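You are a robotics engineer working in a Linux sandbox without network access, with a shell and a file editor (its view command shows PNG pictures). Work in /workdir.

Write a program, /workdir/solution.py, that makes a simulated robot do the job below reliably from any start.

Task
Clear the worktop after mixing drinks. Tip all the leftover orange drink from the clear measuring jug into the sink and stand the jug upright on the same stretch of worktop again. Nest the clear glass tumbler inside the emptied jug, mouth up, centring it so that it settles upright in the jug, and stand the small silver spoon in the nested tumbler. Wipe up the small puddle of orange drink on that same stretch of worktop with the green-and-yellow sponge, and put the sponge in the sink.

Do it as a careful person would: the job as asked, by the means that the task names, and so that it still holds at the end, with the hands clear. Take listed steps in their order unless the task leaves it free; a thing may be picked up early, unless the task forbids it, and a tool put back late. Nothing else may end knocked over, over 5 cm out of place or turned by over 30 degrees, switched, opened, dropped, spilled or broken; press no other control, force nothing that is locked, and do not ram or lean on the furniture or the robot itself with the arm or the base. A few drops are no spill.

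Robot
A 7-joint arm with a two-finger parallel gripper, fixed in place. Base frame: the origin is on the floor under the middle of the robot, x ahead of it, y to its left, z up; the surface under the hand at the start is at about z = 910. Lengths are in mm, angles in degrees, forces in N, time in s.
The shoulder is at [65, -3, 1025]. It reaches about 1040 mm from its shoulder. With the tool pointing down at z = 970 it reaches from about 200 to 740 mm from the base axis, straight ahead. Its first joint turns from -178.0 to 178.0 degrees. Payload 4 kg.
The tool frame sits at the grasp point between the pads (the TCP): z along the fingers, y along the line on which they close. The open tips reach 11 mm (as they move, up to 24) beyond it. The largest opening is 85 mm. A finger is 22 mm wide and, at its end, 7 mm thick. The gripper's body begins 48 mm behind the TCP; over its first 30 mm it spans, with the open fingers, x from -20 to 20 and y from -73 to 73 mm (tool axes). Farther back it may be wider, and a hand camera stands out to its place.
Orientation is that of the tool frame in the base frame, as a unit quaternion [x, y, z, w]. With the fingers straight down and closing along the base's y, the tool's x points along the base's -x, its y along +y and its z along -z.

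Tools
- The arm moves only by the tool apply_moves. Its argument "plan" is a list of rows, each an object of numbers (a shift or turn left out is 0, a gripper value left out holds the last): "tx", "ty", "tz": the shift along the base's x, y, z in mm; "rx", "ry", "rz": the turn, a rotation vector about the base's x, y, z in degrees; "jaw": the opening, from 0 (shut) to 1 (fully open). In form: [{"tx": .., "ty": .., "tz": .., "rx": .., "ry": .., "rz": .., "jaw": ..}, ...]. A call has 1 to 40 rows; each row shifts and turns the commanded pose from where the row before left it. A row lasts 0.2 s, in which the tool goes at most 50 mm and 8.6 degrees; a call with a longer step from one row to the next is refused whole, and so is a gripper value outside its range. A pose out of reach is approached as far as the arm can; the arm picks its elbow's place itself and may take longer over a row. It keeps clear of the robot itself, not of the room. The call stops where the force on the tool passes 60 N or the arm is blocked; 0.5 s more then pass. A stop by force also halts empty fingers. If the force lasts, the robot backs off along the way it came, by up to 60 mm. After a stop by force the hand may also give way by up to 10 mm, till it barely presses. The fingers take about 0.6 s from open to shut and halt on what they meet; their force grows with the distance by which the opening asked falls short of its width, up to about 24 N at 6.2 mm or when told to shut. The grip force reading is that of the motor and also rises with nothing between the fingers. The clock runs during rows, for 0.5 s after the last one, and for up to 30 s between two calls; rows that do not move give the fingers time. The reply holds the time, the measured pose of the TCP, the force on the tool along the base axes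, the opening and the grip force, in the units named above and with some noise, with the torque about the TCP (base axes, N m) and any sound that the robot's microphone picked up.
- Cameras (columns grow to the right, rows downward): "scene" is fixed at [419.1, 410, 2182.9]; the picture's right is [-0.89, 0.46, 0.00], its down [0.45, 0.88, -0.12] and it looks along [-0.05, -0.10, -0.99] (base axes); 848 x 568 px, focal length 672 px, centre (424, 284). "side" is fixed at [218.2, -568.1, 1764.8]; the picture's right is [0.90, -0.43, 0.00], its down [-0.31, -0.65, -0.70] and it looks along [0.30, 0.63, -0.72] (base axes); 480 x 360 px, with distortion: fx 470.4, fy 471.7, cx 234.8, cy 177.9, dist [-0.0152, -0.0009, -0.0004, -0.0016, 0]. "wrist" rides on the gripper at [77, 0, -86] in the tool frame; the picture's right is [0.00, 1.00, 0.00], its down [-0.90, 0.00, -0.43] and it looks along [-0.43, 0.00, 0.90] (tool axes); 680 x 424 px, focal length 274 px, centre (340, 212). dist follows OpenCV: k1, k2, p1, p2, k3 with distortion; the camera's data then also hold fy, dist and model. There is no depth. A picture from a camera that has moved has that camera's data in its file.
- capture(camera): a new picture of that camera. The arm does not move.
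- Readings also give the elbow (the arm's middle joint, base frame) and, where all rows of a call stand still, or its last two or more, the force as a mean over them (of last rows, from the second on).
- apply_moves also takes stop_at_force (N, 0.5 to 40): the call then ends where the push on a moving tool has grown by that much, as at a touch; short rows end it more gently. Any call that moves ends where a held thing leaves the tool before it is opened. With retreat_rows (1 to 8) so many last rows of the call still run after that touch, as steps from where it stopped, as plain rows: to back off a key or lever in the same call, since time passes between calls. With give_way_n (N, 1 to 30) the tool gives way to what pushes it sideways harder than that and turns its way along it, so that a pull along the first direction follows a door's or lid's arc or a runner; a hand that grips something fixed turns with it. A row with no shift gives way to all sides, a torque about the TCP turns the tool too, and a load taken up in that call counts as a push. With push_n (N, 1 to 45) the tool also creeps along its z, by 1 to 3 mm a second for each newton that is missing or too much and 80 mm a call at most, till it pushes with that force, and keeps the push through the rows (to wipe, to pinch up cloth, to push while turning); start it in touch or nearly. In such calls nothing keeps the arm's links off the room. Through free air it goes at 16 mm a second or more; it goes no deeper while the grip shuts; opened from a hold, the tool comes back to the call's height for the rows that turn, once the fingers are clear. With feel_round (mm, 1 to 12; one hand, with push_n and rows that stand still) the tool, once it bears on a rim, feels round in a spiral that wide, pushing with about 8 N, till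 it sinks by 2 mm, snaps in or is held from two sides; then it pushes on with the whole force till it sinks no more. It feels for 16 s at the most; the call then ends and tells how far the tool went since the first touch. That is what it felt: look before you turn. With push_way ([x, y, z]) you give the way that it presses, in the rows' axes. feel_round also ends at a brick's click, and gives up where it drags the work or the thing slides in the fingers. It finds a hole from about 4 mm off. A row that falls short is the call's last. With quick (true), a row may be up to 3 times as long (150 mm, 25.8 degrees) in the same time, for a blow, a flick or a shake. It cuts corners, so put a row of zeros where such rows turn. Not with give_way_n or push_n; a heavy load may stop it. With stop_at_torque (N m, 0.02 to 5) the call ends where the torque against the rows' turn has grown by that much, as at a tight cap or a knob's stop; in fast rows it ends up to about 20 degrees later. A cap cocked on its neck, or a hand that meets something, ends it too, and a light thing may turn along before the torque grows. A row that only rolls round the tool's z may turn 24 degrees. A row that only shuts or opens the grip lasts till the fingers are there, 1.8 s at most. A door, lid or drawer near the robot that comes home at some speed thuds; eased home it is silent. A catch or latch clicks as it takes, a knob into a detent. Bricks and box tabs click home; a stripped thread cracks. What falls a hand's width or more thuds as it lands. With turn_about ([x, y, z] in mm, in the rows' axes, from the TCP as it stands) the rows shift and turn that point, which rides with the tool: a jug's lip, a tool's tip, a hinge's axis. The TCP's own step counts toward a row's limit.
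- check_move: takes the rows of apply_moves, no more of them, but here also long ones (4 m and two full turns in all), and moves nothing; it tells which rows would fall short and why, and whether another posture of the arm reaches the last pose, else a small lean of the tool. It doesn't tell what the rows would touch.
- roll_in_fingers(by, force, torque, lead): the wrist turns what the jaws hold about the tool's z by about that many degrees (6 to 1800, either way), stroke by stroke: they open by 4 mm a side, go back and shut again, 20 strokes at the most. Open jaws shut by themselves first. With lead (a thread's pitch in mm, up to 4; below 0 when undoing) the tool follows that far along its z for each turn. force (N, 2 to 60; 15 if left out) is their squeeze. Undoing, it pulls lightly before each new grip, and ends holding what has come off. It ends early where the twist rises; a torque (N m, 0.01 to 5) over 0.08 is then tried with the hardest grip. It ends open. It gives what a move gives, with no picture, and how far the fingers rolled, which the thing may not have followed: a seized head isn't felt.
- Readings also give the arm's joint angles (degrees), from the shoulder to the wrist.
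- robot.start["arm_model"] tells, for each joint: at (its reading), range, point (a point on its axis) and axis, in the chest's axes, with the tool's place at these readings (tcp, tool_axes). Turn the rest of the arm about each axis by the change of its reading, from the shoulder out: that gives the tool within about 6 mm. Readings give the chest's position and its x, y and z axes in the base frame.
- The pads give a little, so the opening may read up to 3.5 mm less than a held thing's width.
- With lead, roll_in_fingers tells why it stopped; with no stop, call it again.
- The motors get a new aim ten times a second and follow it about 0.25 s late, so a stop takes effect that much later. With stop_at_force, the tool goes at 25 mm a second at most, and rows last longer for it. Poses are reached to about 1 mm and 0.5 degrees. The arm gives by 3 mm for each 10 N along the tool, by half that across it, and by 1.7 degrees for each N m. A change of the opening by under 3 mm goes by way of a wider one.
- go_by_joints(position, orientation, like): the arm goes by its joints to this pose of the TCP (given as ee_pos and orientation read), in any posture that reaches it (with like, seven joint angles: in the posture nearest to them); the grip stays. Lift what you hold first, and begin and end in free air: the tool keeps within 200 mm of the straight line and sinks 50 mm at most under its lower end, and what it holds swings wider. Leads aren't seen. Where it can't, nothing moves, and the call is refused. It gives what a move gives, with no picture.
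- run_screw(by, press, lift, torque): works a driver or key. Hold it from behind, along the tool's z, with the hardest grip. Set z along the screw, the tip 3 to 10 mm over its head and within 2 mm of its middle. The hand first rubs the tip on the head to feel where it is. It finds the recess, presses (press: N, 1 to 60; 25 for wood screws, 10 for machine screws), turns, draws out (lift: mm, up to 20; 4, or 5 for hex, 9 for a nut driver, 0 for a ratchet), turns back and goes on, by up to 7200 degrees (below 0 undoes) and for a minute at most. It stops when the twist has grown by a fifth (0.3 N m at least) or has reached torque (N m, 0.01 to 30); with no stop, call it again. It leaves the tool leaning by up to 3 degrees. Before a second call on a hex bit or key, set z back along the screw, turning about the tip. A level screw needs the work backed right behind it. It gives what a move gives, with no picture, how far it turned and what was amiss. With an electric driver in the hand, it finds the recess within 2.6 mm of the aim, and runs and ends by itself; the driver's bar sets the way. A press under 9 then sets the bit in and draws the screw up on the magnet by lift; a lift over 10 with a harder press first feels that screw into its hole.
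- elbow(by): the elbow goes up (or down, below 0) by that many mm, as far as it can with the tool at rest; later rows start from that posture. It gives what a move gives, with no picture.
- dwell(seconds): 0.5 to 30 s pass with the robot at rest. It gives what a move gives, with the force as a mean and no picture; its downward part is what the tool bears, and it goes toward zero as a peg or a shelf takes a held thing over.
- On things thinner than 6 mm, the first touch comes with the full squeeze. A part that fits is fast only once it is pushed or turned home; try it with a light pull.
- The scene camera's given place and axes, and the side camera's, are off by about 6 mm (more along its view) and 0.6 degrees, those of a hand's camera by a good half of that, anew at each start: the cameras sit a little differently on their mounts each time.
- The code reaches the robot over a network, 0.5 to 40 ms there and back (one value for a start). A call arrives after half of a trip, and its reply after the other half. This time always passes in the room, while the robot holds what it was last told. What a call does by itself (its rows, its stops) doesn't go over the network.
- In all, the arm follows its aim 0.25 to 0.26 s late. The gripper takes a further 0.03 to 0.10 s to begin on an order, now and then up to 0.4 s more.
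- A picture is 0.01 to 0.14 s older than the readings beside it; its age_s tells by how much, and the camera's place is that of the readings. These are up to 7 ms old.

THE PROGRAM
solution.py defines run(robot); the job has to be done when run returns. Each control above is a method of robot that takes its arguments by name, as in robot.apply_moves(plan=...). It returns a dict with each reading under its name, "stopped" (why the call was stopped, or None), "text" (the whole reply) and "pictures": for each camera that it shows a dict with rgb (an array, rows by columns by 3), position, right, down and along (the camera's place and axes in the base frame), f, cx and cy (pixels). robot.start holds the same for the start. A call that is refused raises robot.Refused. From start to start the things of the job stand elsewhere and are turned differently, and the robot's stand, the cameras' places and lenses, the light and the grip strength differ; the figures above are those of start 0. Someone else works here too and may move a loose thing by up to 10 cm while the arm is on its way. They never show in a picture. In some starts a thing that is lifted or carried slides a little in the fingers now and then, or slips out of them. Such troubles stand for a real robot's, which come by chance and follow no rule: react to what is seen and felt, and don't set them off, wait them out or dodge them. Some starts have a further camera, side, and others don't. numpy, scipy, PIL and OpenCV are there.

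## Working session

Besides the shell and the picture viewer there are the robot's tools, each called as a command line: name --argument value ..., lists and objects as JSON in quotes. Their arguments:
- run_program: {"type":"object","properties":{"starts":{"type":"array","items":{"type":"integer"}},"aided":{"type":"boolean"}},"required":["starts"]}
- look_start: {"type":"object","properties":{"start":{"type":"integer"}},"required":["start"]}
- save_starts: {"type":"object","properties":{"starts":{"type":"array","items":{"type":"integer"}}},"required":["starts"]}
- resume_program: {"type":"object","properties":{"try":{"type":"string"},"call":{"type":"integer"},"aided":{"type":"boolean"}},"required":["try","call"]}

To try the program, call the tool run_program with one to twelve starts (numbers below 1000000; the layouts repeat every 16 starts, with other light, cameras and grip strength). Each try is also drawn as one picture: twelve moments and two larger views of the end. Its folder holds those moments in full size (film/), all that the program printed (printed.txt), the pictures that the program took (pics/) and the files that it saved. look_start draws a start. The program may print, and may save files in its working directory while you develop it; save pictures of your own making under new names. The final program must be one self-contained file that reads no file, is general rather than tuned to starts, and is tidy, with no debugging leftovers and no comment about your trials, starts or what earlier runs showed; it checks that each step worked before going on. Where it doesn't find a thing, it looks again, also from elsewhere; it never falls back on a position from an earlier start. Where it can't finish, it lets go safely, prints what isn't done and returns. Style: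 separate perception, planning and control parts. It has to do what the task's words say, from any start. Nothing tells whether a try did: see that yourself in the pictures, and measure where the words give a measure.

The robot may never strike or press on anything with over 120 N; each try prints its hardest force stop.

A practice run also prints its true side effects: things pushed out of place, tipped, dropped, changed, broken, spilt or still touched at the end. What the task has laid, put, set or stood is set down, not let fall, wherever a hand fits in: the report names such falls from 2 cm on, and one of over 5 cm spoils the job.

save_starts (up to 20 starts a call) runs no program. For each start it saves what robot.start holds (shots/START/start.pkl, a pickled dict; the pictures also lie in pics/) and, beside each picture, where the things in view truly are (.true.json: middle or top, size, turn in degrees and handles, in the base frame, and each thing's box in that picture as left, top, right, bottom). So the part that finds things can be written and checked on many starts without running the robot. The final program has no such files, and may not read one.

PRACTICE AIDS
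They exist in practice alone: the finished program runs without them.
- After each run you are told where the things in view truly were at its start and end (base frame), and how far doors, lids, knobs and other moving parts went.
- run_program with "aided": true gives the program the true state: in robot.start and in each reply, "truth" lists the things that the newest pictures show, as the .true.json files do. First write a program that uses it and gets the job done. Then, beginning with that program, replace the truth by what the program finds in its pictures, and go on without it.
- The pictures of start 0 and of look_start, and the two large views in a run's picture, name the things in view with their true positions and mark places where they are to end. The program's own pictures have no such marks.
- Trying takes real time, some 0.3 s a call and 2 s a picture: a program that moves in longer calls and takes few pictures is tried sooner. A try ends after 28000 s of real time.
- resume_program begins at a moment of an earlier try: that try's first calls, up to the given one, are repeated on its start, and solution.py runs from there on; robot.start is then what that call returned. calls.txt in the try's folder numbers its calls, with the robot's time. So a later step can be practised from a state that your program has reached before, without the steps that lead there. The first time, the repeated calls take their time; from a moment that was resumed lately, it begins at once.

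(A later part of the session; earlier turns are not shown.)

```bash
cd /workdir; cat src/e_control.py src/f_job.py
```

```text
# =============================================================================================
# Control
# =============================================================================================

WIDTHS = {"jug": (1.5, 10.0), "tumbler": (72.0, 82.5), "spoon": (1.5, 15.0), "sponge": (40.0, 60.0)}     # when held


class Trouble(Exception):
    """A step did not go as planned; the job looks again and retries it."""


class Arm:
    """The robot's controls. Rows are relative, so the commanded pose is kept here as `aim`.
    `held` names the thing in the fingers, and `grasp` is the tool's pose in that thing's frame."""

    def __init__(self, robot):
        self.robot = robot
        self.reading = robot.start
        self.aim = self.pose
        self.held, self.grasp = None, np.eye(4)

    @property
    def pose(self):
        return pose(self.reading["ee_pos"], Rotation.from_quat(self.reading["orientation"]).as_matrix())

    @property
    def joints(self):
        return np.array(self.reading["joint angles"])

    @property
    def opening(self):
        return min(self.reading["grip_width"], FULLY_OPEN)

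    def grips(self, name):
        return WIDTHS[name][0] < self.opening < WIDTHS[name][1] and self.reading["grasp_force"] > 2.0

    def command(self, control, aim, **arguments):
        """Gives an order that should leave the tool at `aim`. Returns why it didn't, or None."""
        try:
            self.reading = control(**arguments)
        except self.robot.Refused as refusal:
            raise Trouble(refusal) from None
        why = self.reading["stopped"] or ("the arm fell short" if apart(aim, self.pose) > 20.0 else None)
        self.aim = self.pose if why else aim
        if self.held and not self.grips(self.held):
            name, self.held = self.held, None
            raise Trouble(f"the {name} slipped out of the fingers")
        return why

    @staticmethod
    def step(a, b):
        return np.concatenate([b[:3, 3] - a[:3, 3], turn_vector(b[:3, :3] @ a[:3, :3].T)])

    def follow(self, path, speed=120.0, turning=30.0, rest=2, **options):
        """Leads the tool through the poses, then rests for some rows. Returns why it stopped early, or None."""
        stops = [self.aim]
        for goal in np.reshape(path, (-1, 4, 4)):
            step = self.step(stops[-1], goal)
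            seconds = max(np.linalg.norm(step[:3]) / speed, np.linalg.norm(step[3:]) / turning)
            stops += list(between(stops[-1], goal, max(1, int(np.ceil(seconds / 0.2 - 0.05)))))
        stops += [stops[-1]] * rest
        for first in range(0, len(stops) - 1, 40):
            part = stops[first:first + 41]
            rows = [dict(zip(("tx", "ty", "tz", "rx", "ry", "rz"), self.step(a, b).tolist()))
                    for a, b in zip(part, part[1:])]
            why = self.command(self.robot.apply_moves, part[-1], plan=rows, **options)
            if why:
                return why
        return None

    def go(self, path, **how):
        """Like follow, for moves that nothing should stop."""
        why = self.follow(path, **how)
        if why:
            raise Trouble(why)

    def feel(self, path, force, speed=25.0):
        """Moves slowly through the poses till something is touched. Tells whether anything was."""
        why = self.follow(path, speed=speed, rest=0, stop_at_force=force)
        if why and "the force on the tool" not in why:
            raise Trouble(why)
        return why is not None

    def lower(self, path, force, beyond=15.0, speed=12.0):
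        """Feels its way down a path, slowest at the end, and a little beyond that.
        Returns how far over the path's end the tool has come to rest."""
        *way, end = np.reshape(path, (-1, 4, 4))
        if not self.feel([*way, shift(z=12.0) @ end], force):
            self.feel(shift(z=-beyond) @ end, force, speed)
        return self.pose[2, 3] - end[2, 3]

    def back_along(self, path):
        """From wherever on a path the tool is, back to its start."""
        self.go(path[max(np.argmin(apart(path, self.aim)) - 1, 0)::-1], speed=60.0)

    @contextmanager
    def retracing(self, path):
        """Where the work along a path meets trouble, the tool first goes back to the path's start."""
        try:
            yield
        except Trouble:
            self.back_along(path)
            raise

    def swing(self, goal, joints):
        """Goes to a pose by the joints."""
        why = self.command(self.robot.go_by_joints, goal, position=goal[:3, 3].tolist(), like=joints.tolist(),
                           orientation=Rotation.from_matrix(goal[:3, :3]).as_quat().tolist())
        if why:
            raise Trouble(why)

    def rest(self, seconds):
        self.command(self.robot.dwell, self.aim, seconds=seconds)

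    def set_fingers(self, opening):
        self.command(self.robot.apply_moves, self.aim, plan=[{"jaw": opening / FULLY_OPEN}])
        self.rest(0.5)

    def close_on(self, name, place):
        self.set_fingers(SPONGE_SQUEEZE if name == "sponge" else 0.0)
        if not self.grips(name):
            self.set_fingers(OPENINGS[name])
            raise Trouble(f"the fingers missed the {name}")
        grasp = inverse(place) @ self.aim
        self.held, self.grasp = name, squared(grasp) if name in ("spoon", "sponge") else grasp

    def let_go(self):
        name, self.held = self.held, None
        self.set_fingers(OPENINGS[name])

    def unwedge(self, name):
        """Fingers that could not open in a narrow place close a little, so as not to lift what is round them.
        If the thing has not come free, they hold it again."""
        if self.opening < OPENINGS[name] - 1.5:
            self.set_fingers(WIDTHS[name][0] - 1.0)
            self.held = name if self.grips(name) else None

    def picture(self, camera):
        return self.robot.capture(camera=camera)["pictures"][camera]


# =============================================================================================
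# The job
# =============================================================================================

# Where the survey looks, in the kitchen frame, and the camera's roll and lean.
SURVEY = [(570, -150, -70, -10), (780, -200, -50, 10), (830, -60, 20, 25), (640, 30, 0, 15), (430, 90, 0, 15),
          (390, -110, 60, 0), (400, -260, 20, 0)]
# What is added to these, survey by survey.
SURVEY_CHANGES = [(0, 0, 0, 0), (0, 0, 30, 10), (0, -20, -30, -10)]
ATTEMPTS = 12


class Worker:
    """Looks, picks up and sets down, and keeps track of where the things are."""

    def __init__(self, robot):
        self.arm, self.planner = Arm(robot), Planner(robot.start)
        self.things, self.wrist_fix, self.surveys = None, np.eye(4), 0

    # ---- Looking

    def snap(self):
        return View(self.arm.picture("wrist"), self.arm.opening, self.wrist_fix)

    def look(self, target, distance, **how):
        self.travel(self.planner.view(self.things, self.arm.held, self.arm.grasp, target, distance, **how))
        return self.snap()

    def find_worktop(self):
        views = [View(self.arm.picture("scene"))]
        for angle in (60.0, -120.0, 60.0):
            kitchen = find_kitchen(views)
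            if kitchen is not None:
                return kitchen
            self.arm.go(self.arm.aim @ spin(z=angle))
            views.append(self.snap())
        raise Trouble("the worktop is not to be seen")

    def survey(self):
        """Looks over the whole stretch of worktop, each time from other places, and finds everything anew."""
        proven = self.things is not None and self.things.puddle is not None
        known = self.things if proven else Things(self.find_worktop())
        kitchen, change = known.kitchen, SURVEY_CHANGES[self.surveys % len(SURVEY_CHANGES)]
        self.surveys += 1
        self.things = replace(known, bystanders=[(*apply(kitchen, MIDDLE)[:2], 480.0, SPOON_POST[1])])
        views = []
        for x, y, roll, lean in np.add(SURVEY, change):
            with suppress(NoPlan):
                views.append(self.look(apply(kitchen, [x, y, 0.0]), 400.0, roll=roll, lean=lean))
        if len(views) < 4:
            raise Trouble("the hand camera cannot get over the worktop")
        scene = View(self.arm.picture("scene"))
        self.wrist_fix = calibrate_wrist(views, kitchen)
        kitchen = align_kitchen(views, kitchen)
        calibrate_scene(scene, views, kitchen)
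        self.things = find_things(views, scene, kitchen, known)

    def need(self, *names):
        for name in names:
            if getattr(self.things, name) is None:
                raise Trouble(f"the {name} is not to be seen")

    def relocate(self, name, view):
        """Finds a thing again in one view. Returns the move that has carried it there, and how far."""
        before, place = getattr(self.things, name), find_again(name, view, self.things)
        if place is None:
            raise Trouble(f"the {name} is not where it was")
        setattr(self.things, name, place)
        return place @ inverse(before), apart(before, place)

    def has_slid(self, view):
        """Whether the held thing has moved in the fingers; if so, the new hold is taken over."""
        arm = self.arm
        grasp = changed_hold(arm.held, view, arm.pose, arm.grasp)
        if grasp is not None:
            arm.grasp = grasp
        return grasp is not None

    def past_load(self, view):
        """The view without the part that the held thing covers."""
        arm = self.arm
        return view.without(hull(arm.held, view.tool @ inverse(arm.grasp)), 9) if arm.held else view

    def sees_moved(self, view):
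        """Whether the view shows that the standing jug or tumbler has been moved; if so, its place is taken over."""
        for name in KEPT_UPRIGHT:
            before = getattr(self.things, name)
            if before is not None and name != self.arm.held:
                place = find_again(name, self.past_load(view), self.things)
                if place is not None and np.hypot(*(place - before)[:2, 3]) > 25.0:
                    setattr(self.things, name, place)
                    return True
        return False

    # ---- Moving

    def travel(self, plan):
        """To the start of a plan. Where that is low beside the jug or the tumbler, it looks and feels its way."""
        arm, goal, posture = self.arm, plan.path[0], plan.joints[0]
        route, exposed = self.planner.route(self.things, arm.joints, posture, arm.opening, arm.held, arm.grasp)
        for joints in route:
            arm.swing(self.planner.kinematics.frames(joints)[2], joints)
        if not exposed:
            return arm.swing(goal, posture)
        with arm.retracing(np.stack([arm.aim, goal])):
            if self.sees_moved(self.snap()) or arm.feel(goal, 4.0):
                raise Trouble("something has come into the hand's way")

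    def rise(self):
        with suppress(NoPlan):
            self.arm.go(self.planner.way_up(self.things, self.arm.aim, self.arm.joints, self.arm.opening).path)

    def plan(self, step):
        """The plan for a step with the thing as it is held now."""
        arm = self.arm
        return step(self.things, arm.aim[None], arm.grasp[None], arm.joints[None], np.zeros(1))

    def aimed(self, path, name):
        """The path of a pick, put right by a look at the thing."""
        move, distance = self.relocate(name, self.snap())
        if distance > 20.0:
            raise Trouble(f"the {name} has moved")
        return move @ path

    def pick_up(self, name, pick):
        arm = self.arm
        arm.set_fingers(OPENINGS[name])
        self.travel(pick)
        path = self.aimed(pick.path, name)
        with arm.retracing(path[:2]):
            if arm.feel([path[0], between(path[0], path[1], 3)[1]], 4.0):
                raise Trouble(f"the hand touched something on its way to the {name}")
            path = self.aimed(path, name)
            if name == "spoon":
                missed = arm.lower(path[1], 3.0, beyond=5.0, speed=8.0) > 5.0
            else:
                missed = arm.feel(path[1], 3.0 if name == "tumbler" else 8.0, speed=18.0)
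            if missed:
                raise Trouble(f"the fingers came down on the {name}")
            arm.close_on(name, getattr(self.things, name))
        arm.go(path[2], speed=40.0, rest=0)
        arm.go(path[3:], speed=80.0)
        self.has_slid(self.snap())

    def take(self, name):
        """Picks a thing up for its step; where it stands badly for that, brings it to a better place first."""
        for patience in (2.0, np.inf, np.inf):
            if self.arm.held == name:
                return
            self.need(name)
            pick, direct = self.planner.pick(self.things, name, self.arm.joints, patience)
            self.pick_up(name, pick)
            if not direct:
                self.put(self.planner.bring_near)
        if self.arm.held != name:
            raise NoPlan(f"the {name} cannot be taken for its step")

    def put(self, choose_way):
        """Stands the held thing on the worktop, by the way that the planner's `choose_way` gives."""
        arm, name = self.arm, self.arm.held
        for _ in range(5):
            plan = choose_way(self.things, name, arm.aim, arm.grasp, arm.joints)
            path, place = plan.path, plan.path[-1] @ inverse(arm.grasp)
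            if name in KEPT_UPRIGHT:
                arm.go(path[:-2])
            else:
                self.travel(plan)
            view = self.snap()
            if self.has_slid(view) or self.sees_moved(view):
                continue
            if arm.lower(path[-1], 2.5, beyond=25.0) < 8.0:
                arm.let_go()
                setattr(self.things, name, place)
                arm.go(backed_off(arm.aim, STANDOFF), speed=50.0)
                self.relocate(name, self.snap())
                return
            arm.go(path[-3], speed=60.0)
            if not self.has_slid(self.snap()):
                self.things.bystanders.append((*place[:2, 3], 10.0, 20.0))
        raise Trouble(f"the {name} does not come to stand")

    def clear_hand(self):
        """Sets down whatever is held, at a good place or else right where it is, and raises the hand."""
        arm = self.arm
        if arm.held:
            with suppress(Trouble, NoPlan):
                self.put(self.planner.bring_near)
        if arm.held:
            arm.feel(pose(at_height(arm.aim[:3, 3], self.things.level - SINK_DEPTH), arm.aim[:3, :3]), 2.5)
            arm.let_go()
            arm.go(backed_off(arm.aim, STANDOFF), speed=50.0)
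        if self.things:
            self.rise()


class Job(Worker):
    """The steps. Each one ends with a check, and can be begun again after trouble."""

    def empty_jug(self):
        arm = self.arm
        if self.surveys < 3:
            self.need("jug", "tumbler", "spoon", "sponge", "puddle")
        self.take("jug")
        for _ in range(5):
            path = self.plan(self.planner.pour).path
            arm.go(path[:10])
            if self.has_slid(self.snap()):
                continue
            with arm.retracing(path[9:]):
                arm.go(path[10:14], turning=25.0, rest=0)
                arm.go(path[14:], turning=12.0)
                arm.rest(3.0)
            arm.go(path[-2:8:-1])
            view = self.snap()
            self.has_slid(view)
            if drink_left(view, arm.pose @ inverse(arm.grasp)) < 0.15:
                return
        raise Trouble("there is still drink in the jug")

    def move_jug(self):
        if self.arm.held != "jug":
            picks = self.planner.picks_to_fetch(self.things, "jug")
            self.pick_up("jug", self.planner.with_route(self.things, "jug", picks, self.arm.joints)[0])
        self.put(self.planner.stand_jug)

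    def stand_jug(self):
        """Sets the held jug down; or moves the standing jug, if it would block one of the steps to come."""
        self.need("jug")
        if self.arm.held == "jug" or not self.arm.held and self.planner.outlook(self.things) >= HOPELESS:
            self.move_jug()

    def take_for_jug(self, name):
        """Like take; where the jug stands badly for this step or a later one, that is moved first."""
        self.stand_jug()
        try:
            self.take(name)
        except NoPlan:
            if self.arm.held:
                raise
            self.move_jug()
            self.take(name)

    def look_at_jug(self, **how):
        return self.look(self.things.jug[:3, 3] + 100.0 * UP, 270.0, **how)

    def see_nested(self, view):
        self.relocate("jug", view)
        self.things.tumbler, self.things.nested = None, find_nested([view], self.things)
        if self.things.nested is None:
            raise Trouble("the tumbler does not stand in the jug")

    def nest_tumbler(self):
        arm = self.arm
        if self.things.nested is not None:
            return
        self.take_for_jug("tumbler")
        for _ in range(6):
            path, jug = self.plan(self.planner.nest).path, self.things.jug
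            arm.go(path[:9], speed=100.0)
            view = self.snap()
            slid, (_, moved) = self.has_slid(view), self.relocate("jug", view)
            if slid or moved > 8.0:
                continue
            path = pose((self.things.jug - jug)[:3, 3]) @ path[8:]
            with arm.retracing(path):
                if arm.lower(path, 3.0, beyond=45.0) < 0.0:
                    arm.let_go()
                    arm.unwedge("tumbler")
            arm.go(path[::-1][1:], speed=60.0)
            if not arm.held:
                return self.see_nested(self.snap())
        raise Trouble("the tumbler does not go into the jug")

    def stand_spoon(self):
        arm = self.arm
        if self.things.spoon_stands:
            return
        if self.things.nested is None:
            raise Trouble("the tumbler is not to be seen in the jug")
        self.take_for_jug("spoon")
        for _ in range(4):
            self.see_nested(self.look_at_jug(high=14.0, aside=25.0))
            plan = self.plan(self.planner.stand)
            self.travel(plan)
            if not self.has_slid(self.snap()):
                break
        with arm.retracing(plan.path[:4]):
            height = arm.lower(plan.path[:4], 1.5, beyond=14.0)
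            if not -9.0 < height < 15.0:
                raise Trouble("the spoon does not go into the tumbler")
        arm.let_go()
        arm.go(shift(z=height) @ plan.path[4:], speed=40.0)
        self.things.spoon, self.things.spoon_stands = None, True
        views = [self.look_at_jug(lean=lean) for lean in (35.0, 0.0)]
        self.see_nested(views[-1])
        if not spoon_stands(views, self.things):
            raise Trouble("the spoon does not stand in the tumbler")

    def wipe_puddle(self):
        arm = self.arm
        self.need("puddle")
        self.take("sponge")
        puddle = self.things.puddle
        for _ in range(4):
            plan = self.plan(self.planner.wipe)
            self.travel(plan)
            with arm.retracing(plan.path[:2]):
                height = arm.lower(plan.path[1], 4.0, beyond=20.0)
                if abs(height) > 15.0:
                    raise Trouble("the sponge does not come to bear on the worktop")
                middle, *ends = shift(z=height - 1.0) @ plan.path[1:]
                arm.go(ends[:2] * 3 + [middle] + ends[2:] * 2 + [middle], speed=70.0)
            arm.go(plan.path[0], speed=80.0)
            views = [self.past_load(self.look(puddle[:3, 3], 260.0, high=16.0, aside=aside, lean=lean))
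                     for aside, lean in ((30.0, 0.0), (-30.0, 10.0))]
            if puddle_left(views, self.things) < 0.14:
                return
        raise Trouble("some of the puddle is left")

    def lay_sponge_in_sink(self):
        arm, kitchen = self.arm, self.things.kitchen
        if arm.held or self.things.sponge is not None:
            self.take("sponge")
            plan = self.planner.into_sink(self.things, arm.grasp, arm.joints)
            self.travel(plan)
            with arm.retracing(plan.path):
                arm.go(shift(z=45.0) @ plan.path[-1], speed=100.0)
                if arm.lower(plan.path[-1], 2.0, beyond=20.0) > 20.0:
                    raise Trouble("the sponge met something in the sink")
                arm.let_go()
            arm.go(plan.path[0])
            self.things.sponge = None
        if not sponge_in_sink(self.look(apply(kitchen, [0.0, -40.0, -SINK_DEPTH]), 420.0), kitchen):
            raise Trouble("the sponge is not to be seen in the sink")

    def attempt(self, step, afresh):
        """Tries a step till it works. After trouble the hand is cleared and everything is looked at anew."""
        for _ in range(ATTEMPTS):
            try:
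                if afresh:
                    self.clear_hand()
                    self.survey()
                step()
                return True
            except (Trouble, NoPlan) as trouble:
                print(f"Trouble: {trouble}")
                afresh = True
        return False

    def do(self):
        """Returns what isn't done. A step that fails takes the rest of its chore with it."""
        chores = [[(self.empty_jug, "tip the drink into the sink"),
                   (self.stand_jug, "stand the jug on the worktop"),
                   (self.nest_tumbler, "nest the tumbler in the jug"),
                   (self.stand_spoon, "stand the spoon in the tumbler")],
                  [(self.wipe_puddle, "wipe up the puddle"),
                   (self.lay_sponge_in_sink, "put the sponge in the sink")]]
        undone, afresh = [], True
        for chore in chores:
            for k, (step, _) in enumerate(chore):
                afresh = not self.attempt(step, afresh)
                if afresh:
                    undone += [words for _, words in chore[k:]]
                    break
        with suppress(Trouble):
            self.clear_hand()
        return undone


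def run(robot):
    undone = Job(robot).do()
    print("Not done: " + "; ".join(undone) + "." if undone else "The job is done.")
```

```bash
cd /workdir; cat src/a_geometry.py src/b_shapes.py; cat dev/lib.py; cat dev/tplan.py; cat dev/build.sh; cat dev/final.py; ls runs | tail -30
```

```text
"""Clear the worktop: empty the jug, nest the tumbler, stand the spoon in it, wipe the puddle.

Parts: shapes and geometry, perception, planning, control, and the job itself.
Lengths are in mm, angles in degrees, forces in N.
"""
import itertools
from contextlib import contextmanager, suppress
from copy import copy
from dataclasses import dataclass, field, replace

import cv2
import numpy as np
from scipy import ndimage, optimize
from scipy.spatial.transform import Rotation

# =============================================================================================
# Shapes and geometry
# =============================================================================================

UP = np.array([0.0, 0.0, 1.0])


def unit(v):
    return v / np.linalg.norm(v, axis=-1, keepdims=True)


def wrap(angle):
    return (np.asarray(angle) + 180.0) % 360.0 - 180.0


def heading(angle):
    """The level unit vector at this angle from the x axis."""
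    a = np.radians(angle)
    return np.stack([np.cos(a), np.sin(a), np.zeros_like(a)], -1)


def bearing(v):
    return np.degrees(np.arctan2(v[..., 1], v[..., 0]))


def at_height(point, z):
    return np.array([point[0], point[1], z], float)


def turn(vector):
    """Rotation matrices for rotation vectors, of any leading shape."""
    vector = np.asarray(vector, float)
    flat = Rotation.from_rotvec(vector.reshape(-1, 3), degrees=True).as_matrix()
    return flat.reshape(vector.shape[:-1] + (3, 3))


def turn_vector(matrix):
    matrix = np.asarray(matrix, float)
    flat = Rotation.from_matrix(matrix.reshape(-1, 3, 3)).as_rotvec(degrees=True)
    return flat.reshape(matrix.shape[:-2] + (3,))


def pose(position=(0, 0, 0), rotation=np.eye(3)):
    """4 x 4 transforms; leading shapes broadcast."""
    position, rotation = np.asarray(position, float), np.asarray(rotation, float)
    out = np.zeros(np.broadcast_shapes(position.shape[:-1], rotation.shape[:-2]) + (4, 4))
    out[..., :3, :3], out[..., :3, 3], out[..., 3, 3] = rotation, position, 1.0
    return out


def spin(x=0.0, y=0.0, z=0.0):
    """The transform that only turns, by this rotation vector."""
    return pose(rotation=turn(np.stack(np.broadcast_arrays(x, y, z), -1)))


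def shift(x=0.0, y=0.0, z=0.0):
    return pose(np.stack(np.broadcast_arrays(x, y, z), -1))


def inverse(transform):
    return np.linalg.inv(transform)


def apply(transform, points):
    return np.asarray(points, float) @ np.swapaxes(transform[..., :3, :3], -1, -2) \
        + (transform[:3, 3] if transform.ndim == 2 else transform[..., None, :3, 3])


def apart(a, b):
    """How far poses are from one another; a degree counts as 3 mm."""
    off = inverse(a) @ b
    return np.linalg.norm(off[..., :3, 3], axis=-1) + 3.0 * np.linalg.norm(turn_vector(off[..., :3, :3]), axis=-1)


def hand_down(yaw, tilt=0.0):
    """The tool pointing down with its camera toward `yaw`, the fingers leaning that way by `tilt`."""
    return spin(z=yaw) @ spin(y=-np.asarray(tilt, float)) @ spin(x=180.0)


def between(a, b, steps):
    """Poses on the straight way from a (left out) to b, along a new axis before the last two."""
    t = np.arange(1, steps + 1)[:, None] / steps
    a, b = a[..., None, :, :], b[..., None, :, :]
    swing = turn_vector(b[..., :3, :3] @ np.swapaxes(a[..., :3, :3], -1, -2))
    return pose(a[..., :3, 3] + t * (b[..., :3, 3] - a[..., :3, 3]), turn(t * swing) @ a[..., :3, :3])


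# The kitchen frame has its origin over the middle of the sink's bowl, at worktop height. Its x
# runs along the worktop, away from the sink, and its y toward the back wall.
WORKTOP_Z = 910.0
FRONT_EDGE, BACK_WALL, FAR_END, SIDE_WALL = -311.0, 304.0, 1000.0, 1068.0
MIDDLE = np.array([640.0, 0.0, 0.0])              # of the stretch that the things are on
SINK_PLATE = (-268.0, 268.0, -223.0, 286.0)
SINK_HALF, SINK_DEPTH = np.array([218.0, 173.0]), 170.0
TAP = [(0, 235, 35, 0, 470), (65, 235, 50, 0, 190)] + [(0, y, 28, 215, 470) for y in (45, 90, 135, 180)]

JUG_HEIGHT, JUG_RIM, JUG_FOOT, JUG_FLOOR = 145.0, 59.5, 50.0, 4.0
JUG_SPOUT = 72.5                                 # from the axis; the spout is the jug's +x
JUG_FLARE = np.degrees(np.arctan2(JUG_RIM - JUG_FOOT, JUG_HEIGHT))
TUMBLER_HEIGHT, TUMBLER_RIM, TUMBLER_FLOOR = 92.0, 39.5, 12.0
SPOON_LENGTH = 189.0                             # the bowl is the spoon's +x
SPOON_TIP = np.array([SPOON_LENGTH / 2, 0.0, 8.0])
SPOON_POST = (85.0, 190.0)                       # radius and height round the jug with the spoon in it
SPONGE_SIZE = np.array([90.0, 61.0, 31.0])

CAMERA_ON_TOOL = np.array([77.0, 0.0, -86.0])
CAMERA_PITCH = 25.4
FULLY_OPEN = 85.0
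MAST = [(-65, 155, 25, 700, 1700), (-65, 155, 90, 1475, 1700)]     # on the robot's stand, in the base frame


def fingertip(opening):
    """How far the fingertips reach beyond the TCP: the fingers swing on links as they close."""
    return np.sqrt(57.5 ** 2 - (opening / 2 - 5.5) ** 2) - 33.0


KEPT_UPRIGHT = ("jug", "tumbler")
STRAY = 100.0                                    # how far someone may have moved a thing since it was seen

# Each loose thing as upright posts along its x: x, radius, height.
POSTS = {"jug": [(0, 61, 145), (55, 18, 145), (-82, 20, 130)],
         "tumbler": [(0, 40, 92)],
         "spoon": [(-80, 15, 8), (-50, 15, 12), (-20, 15, 15), (10, 15, 18), (45, 20, 18), (74, 21, 16)],
         "sponge": [(-20, 37, 32), (20, 37, 32)]}

# Each of them as balls, for when it is carried: x, y, z, radius.
BALLS = {"jug": [(0, 0, 50, 55), (0, 0, 95, 58), (55, 0, 130, 16), (-85, 0, 115, 17), (-90, 0, 70, 14)]
                + [(*(38 * heading(a)[:2]), 11, 12) for a in range(0, 360, 45)]
                + [(*(48 * heading(a)[:2]), 134, 12) for a in range(45, 360, 45)],
         "tumbler": [(0, 0, 55, 40)] + [(*(24 * heading(a)[:2]), 10, 11) for a in range(0, 360, 60)],
         "spoon": [(-88, 0, 3, 7), (-30, 0, 10, 7), (10, 0, 14, 7), (50, 0, 10, 18), (77, 0, 10, 18)],
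         "sponge": [(x, y, 15, 16) for x in (-30, 0, 30) for y in (-15, 15)]}


@dataclass
class Things:
    """Where the things are. Each pose has its origin under the thing's middle and its z up."""
    kitchen: np.ndarray
    jug: np.ndarray = None
    tumbler: np.ndarray = None                           # while it stands on the worktop
    nested: np.ndarray = None                            # the tumbler in the jug, in the jug's frame
    spoon: np.ndarray = None                             # while it lies on the worktop
    spoon_stands: bool = False
    sponge: np.ndarray = None
    puddle: np.ndarray = None
    puddle_radius: float = 0.0
    bystanders: list = field(default_factory=list)       # x, y, radius, height

    @property
    def level(self):
        return self.kitchen[2, 3]
import sys,pickle,glob,time,os,json
sys.path.insert(0,'/workdir/dev')
from montage import montage
def DEBUG(*a): print('   #',*a)
for _f in sorted(glob.glob('/workdir/src/[a-f]*.py')): exec(compile(open(_f).read(),_f,'exec'))
np.set_printoptions(precision=1,suppress=True,linewidth=170)
def things(rep): return {a['name']:a for a in rep.get('truth') or []}
def trueK(T):
    sk=T['sink bowl inside']; return pose(at_height(sk['top'],910))@spin(z=sk['yaw'])
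def loadlog(d):
    L=pickle.load(open(glob.glob(f'/workdir/runs/{d}*/log.pkl')[0],'rb')); w=85; V=[]; T={}
    for i,(*_,r) in enumerate(L):
        w=r.get('grip_width',w); T={**T,**things(r)}
        for c,p in r.get('pictures',{}).items():
            if c=='side': continue
            v=View(p,min(w,85) if c=='wrist' else None); v.T=T; v.call=i; v.opening=w; V.append(v)
    return L,V
def u8(x): return np.clip(x,0,255).astype(np.uint8)
def bgr(x): return u8(x)[::-1,:,::-1]
def true_things(T,z=910.):
    K=trueK(T); th=Things(K)
    def P(n,dy=0): t=T[n]; return pose(at_height(t['centre'],z))@spin(z=t['yaw']+dy)
    th.jug=P('measuring jug',180)@shift(14); th.tumbler=P('tumbler'); th.spoon=P('spoon')
    c=np.array(T['sponge']['corners']); e=[c[1]-c[0],c[2]-c[1]]; e=max(e,key=lambda a:np.hypot(*a[:2]))
    th.sponge=pose(at_height(T['sponge']['centre'],z))@spin(z=bearing(e))
    th.puddle=K@shift(392,-160); th.puddle_radius=30.
    th.bystanders=[(*apply(K,[893,48,0])[:2],r,h) for r,h in((60,25),(38,60),(12,127))]+[(*apply(K,[x,212,0])[:2],14 if x<790 else 28,18) for x in range(580,880,35)]
    return th
def loadshot(i):
    s=pickle.load(open(f'/workdir/shots/{i}/start.pkl','rb')); T={}
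    for f in glob.glob(f'/workdir/shots/{i}/pics/*.true.json'):
        for t in json.load(open(f))['things']: T.setdefault(t['name'],t)
    return s,T
class Rec: pass
def load(run,recal=False):
    d=sorted(glob.glob(f'/workdir/runs/*{run}/log.pkl'))[-1]; L=pickle.load(open(d,'rb')); R=Rec(); R.L=L; R.V=[]; R.S=[]; R.name=run; w=85; T={}; tool=None
    for i,(n,k,r) in enumerate(L):
        w=r.get('grip_width',w); T={**T,**things(r)}
        if 'ee_pos' in r: tool=pose(r['ee_pos'],Rotation.from_quat(r['orientation']).as_matrix())
        for c,p in r.get('pictures',{}).items():
            if c=='side': continue
            v=View(p,min(w,85) if c=='wrist' else None); v.T=T; v.call=i; v.tag=k.get('tag',''); v.tcp=tool; v.k=k; v.pic=p; v.run=run
            (R.V if c=='wrist' else R.S).append(v)
    R.tag=lambda *ts:[v for v in R.V if v.tag in ts]
    R.survey=[v for v in R.V if 'survey' in v.tag and 'worktop' not in v.tag][:7]; R.survey=[v for v in R.survey if v.call<R.survey[0].call+40]; R.scene=next(v for v in R.S if v.call>R.survey[-1].call); c='/tmp/cal_'+d.split('/')[-2]+'.pkl'
    if recal or not os.path.exists(c):
        K=find_kitchen([R.S[0]]); fix=calibrate_wrist(R.survey,K); K=align_kitchen(R.survey,K); sf=calibrate_scene(R.scene,R.survey,K)
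        pickle.dump((K,fix,sf),open(c,'wb'))
    R.K,R.fix,R.sfix=pickle.load(open(c,'rb'))
    for v in R.V: v.correct(R.fix)
    for v in R.S: v.correct(R.sfix)
    return R
RUNS=['start%d'%n for n in (16,17,20,22,24,31)]
def show(ims,name,cols=3,scale=1.0): montage([np.ascontiguousarray(u8(i)[...,::-1]) if i.ndim==3 else cv2.cvtColor(u8(i),cv2.COLOR_GRAY2BGR) for i in ims],f'/workdir/view/{name}.png',cols,scale)
def draw(v,pts,im=None,col=(0,255,255)):
    im=np.ascontiguousarray(u8(v.rgb)) if im is None else im
    for p in v.project(pts).reshape(-1,2):
        if 0<=p[0]<im.shape[1]-1 and 0<=p[1]<im.shape[0]-1: im[int(round(p[1])),int(round(p[0]))]=col
    return im
def truth(v,name):
    n={'jug':'measuring jug'}.get(name,name); t=v.T[n]; c=np.array(t['centre'],float)
    if name=='sponge':
        k=np.array(t['corners']); e=max([k[1]-k[0],k[2]-k[1]],key=lambda a:np.hypot(*a[:2])); return pose(at_height(c,910))@spin(z=bearing(e))
    p=pose(at_height(c,910))@spin(z=t.get('yaw',0))
    return p@spin(z=180)@shift(14.6) if name=='jug' else p
def err(p,t,name):
    e=inverse(t)@p; a=bearing(e[:3,0]); a=0 if name=='tumbler' else wrap(2*a)/2 if name=='sponge' else a
    return '(%.1f %.1f %.1f°)'%(e[0,3],e[1,3],a)

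def loadpics(run):
    """Views from a run's pics folder (works for unaided runs too); opening is taken as 85 unless given."""
    d=sorted(glob.glob(f'/workdir/runs/*{run}'))[-1]; out=[]
    for f in sorted(glob.glob(d+'/pics/*.json')):
        if 'side' in f or 'true' in f: continue
        p=json.load(open(f)); p['rgb']=cv2.imread(f[:-4]+'png')[...,::-1]; v=View(p,85 if 'wrist' in f else None); v.file=f.split('/')[-1][:-5]; v.pic=p; out.append(v)
    return out

SURV=RUNS+['start%d'%n for n in (98,99,100,101,102,103,104,106,107,109,110,111)]
from lib import *
def desc(G): z=G[:3,2]; return 't%.0f'%np.degrees(np.arccos(min(1,-z[2])))
def nudge(th,name,rng):
    for _ in range(200):
        p=pose(rng.uniform(50,100)*heading(rng.uniform(0,360)))@getattr(th,name); posts=np.array(POSTS[name],float); c=apply(p,posts[:,:1]*[1,0,0])
        if Room(th,[name]).gap(c+5*UP,posts[:,1],worktop=False)>10 and on_stone(th.kitchen,c,posts[:,1]+5).all() and (name=='sponge' or np.linalg.norm(c-th.puddle[:3,3],axis=-1).min()>60):
            return replace(th,**{name:p})
    return th
def sim(s,th,verbose=True,rng=None,what=None):
    P=Planner(s); K=inverse(th.kitchen); out=[]; step='jug'; t0=time.time()
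    q=P.view(th,None,np.eye(4),apply(th.kitchen,[390,-110,0.]),400.,roll=60.).joints[0]
    def take(name):
        nonlocal th,q
        for n in range(3):
            pick,direct=P.pick(th,name,q,2.0 if n==0 else np.inf); q=pick.joints[-1]
            if direct: out.append('%s b%.1f %s'%(name,pick.badness,desc(pick.grasp))); return pick
            sd=P.bring_near(th,name,pick.path[-1],pick.grasp,pick.joints[-1]); th=replace(th,**{name:sd.path[-1]@inverse(pick.grasp)}); q=P.kinematics.track(sd.joints[-1],backed_off(sd.path[-1],60.),4)
            out.append('FETCH b%.1f %s b%.1f'%(pick.badness,desc(pick.grasp),sd.badness))
        raise NoPlan('loop')
    def take_for_jug(name):
        nonlocal th,q
        try:
            if P.outlook(th)>=HOPELESS: raise NoPlan()
            return take(name)
        except NoPlan:
            p=P.with_route(th,'jug',P.picks_to_fetch(th,'jug'),q)[0]; sd=P.stand_jug(th,'jug',p.path[-1],p.grasp,p.joints[-1]); th=replace(th,jug=sd.path[-1]@inverse(p.grasp)); q=P.kinematics.track(sd.joints[-1],backed_off(sd.path[-1],60.),4); out.append('MOVEJUG')
            return take(name)
    try:
        if what in ('jug','tumbler','spoon','sponge'): th=nudge(th,what,rng)
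        pick=take('jug'); G=pick.grasp; pl=P.pour(th,*gather([pick])); step='stand'
        sd=P.stand_jug(th,'jug',pl.path[9],G,pl.joints[9]); th=replace(th,jug=sd.path[-1]@inverse(G)); out.append('stand b%.1f %s'%(sd.badness,apply(K,th.jug[:3,3])[:2].round())); step='tumbler'
        q=P.kinematics.track(sd.joints[-1],backed_off(sd.path[-1],60.),4)
        if what=='Tumbler': th=nudge(th,'tumbler',rng)
        pick=take_for_jug('tumbler')
        if what=='Jug': th=nudge(replace(th,tumbler=None),'jug',rng)
        try: pl=P.nest(th,*gather([pick]))
        except NoPlan:
            sd=P.bring_near(th,'tumbler',pick.path[-1],pick.grasp,pick.joints[-1]); th=replace(th,tumbler=sd.path[-1]@inverse(pick.grasp)); out.append('BACK'); pick=take_for_jug('tumbler'); pl=P.nest(th,*gather([pick]))
        q=pl.joints[8]; th=replace(th,tumbler=None,nested=np.eye(4)); step='spoon'
        if what=='Spoon': th=nudge(th,'spoon',rng)
        pick=take_for_jug('spoon'); pl=P.stand(th,*gather([replace(pick,grasp=squared(pick.grasp))])); vw=P.view(th,'spoon',pick.grasp,th.jug[:3,3]+100*UP,270.,high=14.,aside=25.); P.route(th,pick.joints[-1],vw.joints[0],12,'spoon',pick.grasp); r=P.route(th,vw.joints[0],pl.joints[0],12,'spoon',pick.grasp); step='spoonback'; sd=P.bring_near(th,'spoon',pl.path[0],pick.grasp,pl.joints[0]); P.route(th,pl.joints[0],sd.joints[0],12,'spoon',pick.grasp); out.append('back b%.1f'%sd.badness); th=replace(th,spoon=None,spoon_stands=True); step='sponge'
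        q=P.view(th,None,np.eye(4),th.jug[:3,3]+100*UP,270.).joints[0]
        if what=='Sponge': th=nudge(th,'sponge',rng)
        pick=take('sponge'); G=pick.grasp; w=P.wipe(th,*gather([pick])); step='wipe'; sk=P.into_sink(th,G,w.joints[-1])
        r=P.route(th,pick.joints[-1],w.joints[0],50,'sponge',G); q=w.joints[0]; step='views'
        for a,l in((30.,0.),(-30.,10.)): v=P.view(th,'sponge',G,th.puddle[:3,3],260.,high=16.,aside=a,lean=l); P.route(th,q,v.joints[0],50,'sponge',G); q=v.joints[0]
        step='sink'; P.view(th,None,G,apply(th.kitchen,[0,-40,-170]),420.); r2=P.route(th,q,sk.joints[0],50,'sponge',G); step=None
    except NoPlan as e: out.append(f'FAIL at {step}: {e}')
    if verbose or step or 'MOVEJUG' in out: print(' | '.join(out),'t%.0f'%(time.time()-t0),{n:apply(K,getattr(th,n)[:3,3])[:2].round().tolist() for n in POSTS if getattr(th,n) is not None} if step else '',flush=True)
    return step,th
if __name__=='__main__':
    if sys.argv[1:]:
        for seed in range(int(sys.argv[1]),int(sys.argv[2])):
            i=seed%16; s,T=loadshot(i); rng=np.random.default_rng(seed); what=rng.choice(['jug','Tumbler','Jug','Jug','Spoon','Sponge','Sponge'])
            print(f'[{seed} {what}]',end=' '); sim(s,true_things(T),False,rng,what)
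    else:
        for i in range(16): s,T=loadshot(i); print(i,end=' '); sim(s,true_things(T))
#!/bin/bash
# build.sh [dev]
cd /workdir
if [ "$1" = dev ]; then cat src/[a-f]*.py dev/x/spy.py > solution.py; else cat src/[a-f]*.py > solution.py; fi
python3 -m py_compile solution.py && echo built $1
from lib import *
J={212:(586,-146),213:(426,-385),214:(637,-19),215:(557,-295),216:(595,18),217:(654,-108),218:(590,-76),219:(445,-440),220:(381,-355),221:(564,61),222:(626,133),223:(610,-152)}
def crop(v,p,mm,label):
    c=v.project(p[None])[0]; r=mm*274/apply(inverse(v.camera),p)[2]
    M=np.array([[100/r,0,100-c[0]*100/r],[0,100/r,100-c[1]*100/r]]); im=cv2.warpAffine(u8(v.rgb),M,(200,200),flags=cv2.INTER_CUBIC)
    return cv2.putText(np.ascontiguousarray(im),label,(3,14),0,0.45,(255,255,0),1)
def sees(v,p,m=40):
    c=v.project(p[None])[0]; return apply(inverse(v.camera),p)[2]>50 and m<c[0]<680-m and m<c[1]<250
ims=[]
for n,xy in J.items():
    s,T=loadshot(n%16); K=trueK(T); V=[v for v in loadpics('029_start%d'%n) if 'wrist' in v.file]; p=apply(K,[392,-160,0.]); j=np.array([*xy,1030.])
    d=lambda v,p:np.linalg.norm(v.place-p)
    a=min([v for v in V[1:8] if sees(v,p)],key=lambda v:d(v,p)); b=V[-3]
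    c=[v for v in V[:-3] if sees(v,j,100) and abs(d(v,j-20*UP)-290)<75 and np.abs(v.project(j[None])[0]-[340,175]).max()<45][-1]
    ims+=[crop(a,p,75,'%d before'%n),crop(b,p,75,'after'),crop(c,j,105,c.file)]
show(ims,'final',6)
020_start211
021_start206
022_start206
023_start206
024_start206
025_start118
025_start121
025_start127
025_start94
026_start127
027_start127
028_start112
028_start115
028_start123
028_start124
029_start212
029_start213
029_start214
029_start215
029_start216
029_start217
029_start218
029_start219
029_start220
029_start221
029_start222
029_start223
030_start220
031_start220
032_start220
```

```bash
cd /workdir; sed -n 60,90p runs/029_start220/calls.txt | cut -c1-260; cat runs/029_start220/printed.txt; ls runs/029_start220 runs/032_start220; nproc; cat dev/digest.py dev/audit.py; cat dev/x/spy.py
```

```text
60 154.3 s apply_moves
61 154.3 s capture
62 161.8 s apply_moves
63 161.8 s capture
64 170.8 s apply_moves
65 174.1 s apply_moves
66 175.2 s apply_moves
67 176.2 s dwell
68 179.7 s apply_moves
69 179.7 s capture
70 184.2 s apply_moves
71 185.2 s dwell
72 187.9 s go_by_joints
73 190.3 s go_by_joints
74 190.3 s capture
75 199.7 s apply_moves
76 203.8 s apply_moves
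77 205.5 s apply_moves
78 208.6 s go_by_joints
79 211.4 s go_by_joints
80 214.3 s go_by_joints
81 217.2 s go_by_joints
82 217.2 s capture
83 220.2 s go_by_joints
84 220.2 s capture
85 223.8 s go_by_joints
86 227.1 s go_by_joints
87 228.3 s go_by_joints
88 228.3 s capture
89 230.5 s go_by_joints
90 230.5 s capture
Trouble: something has come into the hand's way
Trouble: the spoon is not where it was
The job is done.
runs/029_start220:
calls.txt
film
film.png
pics
printed.txt
solution.py

runs/032_start220:
calls.txt
film
film.png
printed.txt
solution.py
2
import sys,re,glob
for r in sys.argv[1:]:
    f=sorted(glob.glob(f'/workdir/runs/*start{r}/dev.txt'))[-1]; L=open(f).read().split('\n'); S={}
    print('==',r); n=0
    for i,l in enumerate(L):
        m=re.match(r'(\d+) ',l)
        if m: n=int(m.group(1))
        m=re.match(r'   # find (\w+) (n\d) score ([\d.]+) at \[(.*?)\] (?:err \[(.*?)\] yaw (\S+))?',l)
        if m:
            e=[float(x) for x in (m.group(5) or '0 0 0').split()]; bad=(e[0]**2+e[1]**2)**.5>3.5 or (m.group(1) in('jug','spoon') and abs(float(m.group(6) or 0))>6)
            S.setdefault(m.group(1)+m.group(2),[]).append('%.0f%s'%(float(m.group(3)),'!(%.0f,%.0f,%s°)'%(e[0],e[1],m.group(6)) if bad else ''))
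        m=re.match(r'   # find_in_hand (\w+) score (\S+) apart (\S+)',l)
        if m: S.setdefault('H'+m.group(1),[]).append('%.0f/%.0f'%(float(m.group(2)),float(m.group(3))))
        m=re.match(r'   # (drink_left|spoon_scores|puddle_left) (\S+)',l)
        if m: S.setdefault(m.group(1),[]).append(m.group(2))
        if l.startswith('!!!') or 'sound' in l.lower(): print('  ',n,l[:230])
        m=re.match(r'   MOVED (.*?) \[(.*?)\] -> \[(.*?)\](.*)',l)
        if m:
            a,b=[[float(x) for x in m.group(k).split(',')] for k in (2,3)]
            if ((a[0]-b[0])**2+(a[1]-b[1])**2)**.5>6 or a[2]-b[2]>26: print('  ',n,l.strip())
    print('   '+' | '.join(k+' '+' '.join(v) for k,v in S.items()))
from lib import *
import re,collections
S={i:loadshot(i) for i in range(16)}; W=collections.defaultdict(list)
for f in sorted(glob.glob('/workdir/runs/0*/dev.txt')):
    run=f.split('/')[-2]
    if int(run[:3])<int(sys.argv[1]): continue
    s,T=S[int(run.split('start')[1])%16]; th=Things(trueK(T)); P=Planner(s); rows=[]
    for l in open(f):
        m=re.match(r'(\d+) (\S+) (\S+) \[(.*?)\] F \[(.*?)\] w (\S+) \S+ q \[(.*?)\]',l)
        if m: rows.append((int(m[1]),m[2],np.array(eval(m[7]),float),float(m[6])))
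    room=Room(th); room.posts=np.array(TAP,np.float32)
    for a,b in zip(rows,rows[1:]):
        t=np.linspace(0.1,1,10) if b[1].endswith('swing') else np.array([1.0])
        c,r,tool=P.judge(th,min(b[3],85)).body(a[2]+t[:,None]*(b[2]-a[2]))
        W['/'.join(b[1].split('/')[-3:])].append((float(room.gap(c,r).min()),run,b[0]))
for k,v in sorted(W.items(),key=lambda kv:min(kv[1]))[:14]: print(k,len(v),[(round(g),r[4:],n) for g,r,n in sorted(v)[:4]])


# ---------------------------------------------------------------- development only
import pickle,time,traceback,sys
np.set_printoptions(precision=1,suppress=True,linewidth=200)
_out=[None]
def LOG(*a): print(*a,file=_out[0],flush=True)
NAMES={'jug':'measuring jug','tumbler':'tumbler','spoon':'spoon','sponge':'sponge'}
CENTRE={'jug':[-14.3,0,72.5],'tumbler':[0,0,46],'spoon':[0,0,9],'sponge':[0,0,15.5]}
def _tag():
    skip={'f','_tag','command','picture','follow','run','do','attempt','<module>','<listcomp>','w','_run'}
    return '/'.join(fr.name for fr in traceback.extract_stack() if fr.filename==_tag.__code__.co_filename and fr.name not in skip)
class Spy:
    def __init__(s,r): s.r=r; s.start=r.start; s.Refused=r.Refused; s.log=[('start',{},r.start)]; s.T={}; s.note(r.start); s.job=None
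    def note(s,rep):
        for a in rep.get('truth') or []:
            o=s.T.get(a['name']); s.T[a['name']]=a
            if o and a['name'] in NAMES.values() and getattr(s,'job',None) and NAMES.get(s.job.arm.held)!=a['name'] and np.linalg.norm(np.subtract(o['centre'],a['centre']))>5:
                LOG('   MOVED',a['name'],o['centre'],'->',a['centre'],'yaw',o.get('yaw'),a.get('yaw'),'tilt',a.get('tilt'))
    def __getattr__(s,n):
        def f(**k):
            t=time.time(); rep=getattr(s.r,n)(**k); arm=s.job.arm; tag=_tag()
            s.log.append((n,dict(k,tag=tag,held=arm.held,grasp=arm.grasp.copy(),fix=s.job.wrist_fix,things=s.job.things and dict(vars(s.job.things))),rep)); s.note(rep)
            if 'ee_pos' in rep:
                snd=[l[:150] for l in rep['text'].split('\n') if 'sound' in l.lower() or 'heard' in l.lower()]
                LOG(len(s.log)-1,tag,rep['clock'],rep['ee_pos'],'F',rep['contact_force'],'w',rep['grip_width'],rep['grasp_force'],'q',[round(a) for a in rep['joint angles']],(rep['stopped'] or '')[:70],*snd)
            else:
                LOG(len(s.log)-1,tag,k['camera'])
                t=[a for a in rep.get('truth') or [] if a['name']==NAMES.get(arm.held)]
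                if t: LOG('   HELD',arm.held,'true centre in tool',apply(inverse(arm.pose),t[0]['centre']),'thought',apply(inverse(arm.grasp),CENTRE[arm.held]),'tilt',t[0].get('tilt'),'w',arm.opening)
            return rep
        return f
def _wrap(name,say):
    f=globals()[name]
    def w(*a,**k):
        t=time.process_time(); r=f(*a,**k)
        try: LOG('   #',name,say(r,*a,**k),'t%.1f'%(time.process_time()-t))
        except Exception as e: LOG('   #',name,'?',repr(e))
        return r
    globals()[name]=w
def _find(r,name,views,*a,**k):
    t=_spy.T.get(NAMES[name]); e=''
    if t: e='err %s yaw %.0f'%((apply(r[0],CENTRE[name])-t['centre']),wrap(2*(bearing(r[0][:3,0])-t.get('yaw',0)))/2)
    return '%s n%d score %.1f at %s %s'%(name,len(views),r[1],r[0][:2,3],e)
def _hand(r,name,view,tool,grasp):
    d=inverse(r[0])@grasp
    return '%s score %.1f apart %.1f centre %s turn %s'%(name,r[1],apart(inverse(r[0]),inverse(grasp)),apply(inverse(r[0]),CENTRE[name]),turn_vector(d[:3,:3]))
_run=run
class DevJob(Job):
    extra=set()
    def wipe_puddle(self):
        if 'wipe' in self.extra and self.things.puddle is not None:
            self.extra.discard('wipe'); self.take('sponge')
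            views=[self.look(self.things.puddle[:3,3],260.0,high=16.0,aside=aside,lean=lean) for aside,lean in((30.,0.),(-30.,10.))]
            puddle_left([view.without(hull("sponge",view.tool@inverse(self.arm.grasp)),9) for view in views],self.things)
        Job.wipe_puddle(self)
    def stand_jug(self):
        if 'stray' in self.extra and self.arm.held=='jug' and not hasattr(self,'strayed'):
            self.strayed=True; P=self.planner; goal=apply(self.things.spoon,[-40,0,0])
            def places(things,name,space=None):
                pl,c=Planner.places(P,things,name); d=np.linalg.norm(pl[:,:3,3]-goal,axis=-1); return pl,c+np.abs(d-115)/40
            P.places=places
            try: Job.stand_jug(self)
            finally: del P.places
            LOG('!!! jug to spoon',np.linalg.norm(self.things.jug[:3,3]-goal)); return
        Job.stand_jug(self)
    def nest_tumbler(self):
        if 'stray0' in self.extra:
            self.extra.discard('stray0'); th=self.things; d=85*unit(th.jug[:3,3]-apply(th.kitchen,[400,-100,0])); th.jug=pose(d)@th.jug; LOG('!!! belief off by',d)
            self.stand_jug=lambda:None
            try: return Job.nest_tumbler(self)
            finally: del self.stand_jug
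        Job.nest_tumbler(self)
    def stand_spoon(self):
        if 'stray' in self.extra and self.things.nested is not None:
            self.extra.discard('stray'); th=self.things; d=90*unit(th.jug[:3,3]-apply(th.spoon,[-40,0,0])); th.jug=pose(d)@th.jug; LOG('!!! belief off by',d)
        if 'spoon' in self.extra and self.things.nested is not None:
            self.extra.discard('spoon'); spoon_scores([self.look(self.things.jug[:3,3]+100.0*UP,270.0,lean=lean) for lean in(35.,0.)],self.things)
        if 'movejug' in self.extra and self.things.nested is not None:
            self.extra.discard('movejug'); self.move_jug()
        if 'badspoon' in self.extra and self.things.nested is not None:
            self.take_for_jug('spoon'); self.extra.discard('badspoon'); a=np.random.default_rng(int(time.time())).choice([-16.,16.,-24.,24.]); LOG('!!! wrong hold by',a)
            self.arm.grasp=inverse(shift(z=21.)@spin(y=a)@shift(z=-21.)@inverse(self.arm.grasp)); self.has_slid=lambda view:False
            try: return Job.stand_spoon(self)
            finally: del self.has_slid
        Job.stand_spoon(self)
def run(robot):
    global _spy
    _out[0]=open('dev.txt','w'); _spy=Spy(robot); job=_spy.job=DevJob(_spy); job.extra=set(EXTRA); t0=time.time()
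    _wrap('find',_find); _wrap('find_in_hand',_hand)
    _wrap('drink_left',lambda r,*a:'%.3f'%r); _wrap('spoon_scores',lambda r,*a:'%.1f,%.1f'%tuple(r))
    _wrap('puddle_left',lambda r,*a:'%.3f'%r); _wrap('find_puddle',lambda r,v,th:r[0] is not None and (apply(inverse(th.kitchen),r[0][:3,3]),round(r[1])))
    _wrap('find_bystanders',lambda r,v,th:(len(r),max(b[3] for b in r)))
    _wrap('calibrate_wrist',lambda r,*a:(r[:3,3],turn_vector(r[:3,:3])))
    real=print
    def both(*a,**k):
        real(*a,**k)
        if not k: LOG('!!!',*a)
    globals()['print']=both
    try: print('undone',job.do(),'clock',job.arm.reading['clock'],'real %.0f'%(time.time()-t0))
    except Exception: print(traceback.format_exc()[-1200:])
    finally: pickle.dump(_spy.log,open('log.pkl','wb'))
EXTRA=()
```

```bash
cd /workdir; for r in 030 031 032; do echo == $r; cat runs/${r}_start220/printed.txt | cut -c1-400; done; cat dev/tstress.py
```

```text
== 030
clock: 199.7
ee_pos: [477.0, -430.2, 1009.3]
orientation: [0.832, 0.544, 0.039, -0.101]
contact_force: [0.7, 0.7, 1.4]
torque: [0.03, 0.04, -0.08]
grip_width: 30.4
grasp_force: 1.1
joint angles: [-49.4, 55.4, -1.3, 26.0, -5.3, 109.4, 113.6]
elbow: [282.8, -265.7, 1265.1]
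joints allow a turn about the tool's z of: [300.0, -60.0]
chest position: [0.0, 0.1, 1024.7]
chest axes: [[1.0, 0.0, 0.0], [0.0, 1.0, -0.0001], [0.0, 0.0001, 1.0]]
stopped in row 40: the force on the tool changed by as much as w
== 031
[388.6, -321.0, 1166.9] [1.0, 0.004, -0.002, -0.001] [-40.5, 21.0, 6.8, 58.2, -2.4, 101.1, 46.8]
== 032
[377.2, -328.6, 1135.9] [0.832, 0.545, 0.04, -0.1] [-51.0, 28.9, -1.9, 52.9, -5.4, 109.0, 114.5]
from tplan import *
import collections
rng=np.random.default_rng(int(sys.argv[1])); R={'jug':85,'tumbler':45,'spoon':60,'sponge':55}; C=collections.Counter()
for n in range(int(sys.argv[2])):
    i=n%16; s,T=loadshot(i); th=true_things(T); K=inverse(th.kitchen)
    name=list(R)[rng.integers(4)]
    for _ in range(200):
        p=pose(rng.uniform(40,100)*heading(rng.uniform(0,360)))@getattr(th,name)@spin(z=rng.uniform(-30,30))
        b=np.array(POSTS[name],float); c=apply(p,b[:,:1]*[1,0,0])+5*UP; k=apply(K,c)
        if Room(th,[name]).gap(c,b[:,1],worktop=False)>10 and (k[:,1]-b[:,1]).min()>FRONT_EDGE and (k[:,0]-b[:,1]).min()>268 and np.linalg.norm(p[:2,3]-th.puddle[:2,3])>R[name]+30: break
    setattr(th,name,p); r=sim(s,th,False); C[r]+=1
    if r: print('   ^',n,i,name,apply(K,p[:3,3])[:2],'r%.0f'%Planner(s).reach(p[:3,3]))
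print(C)
```

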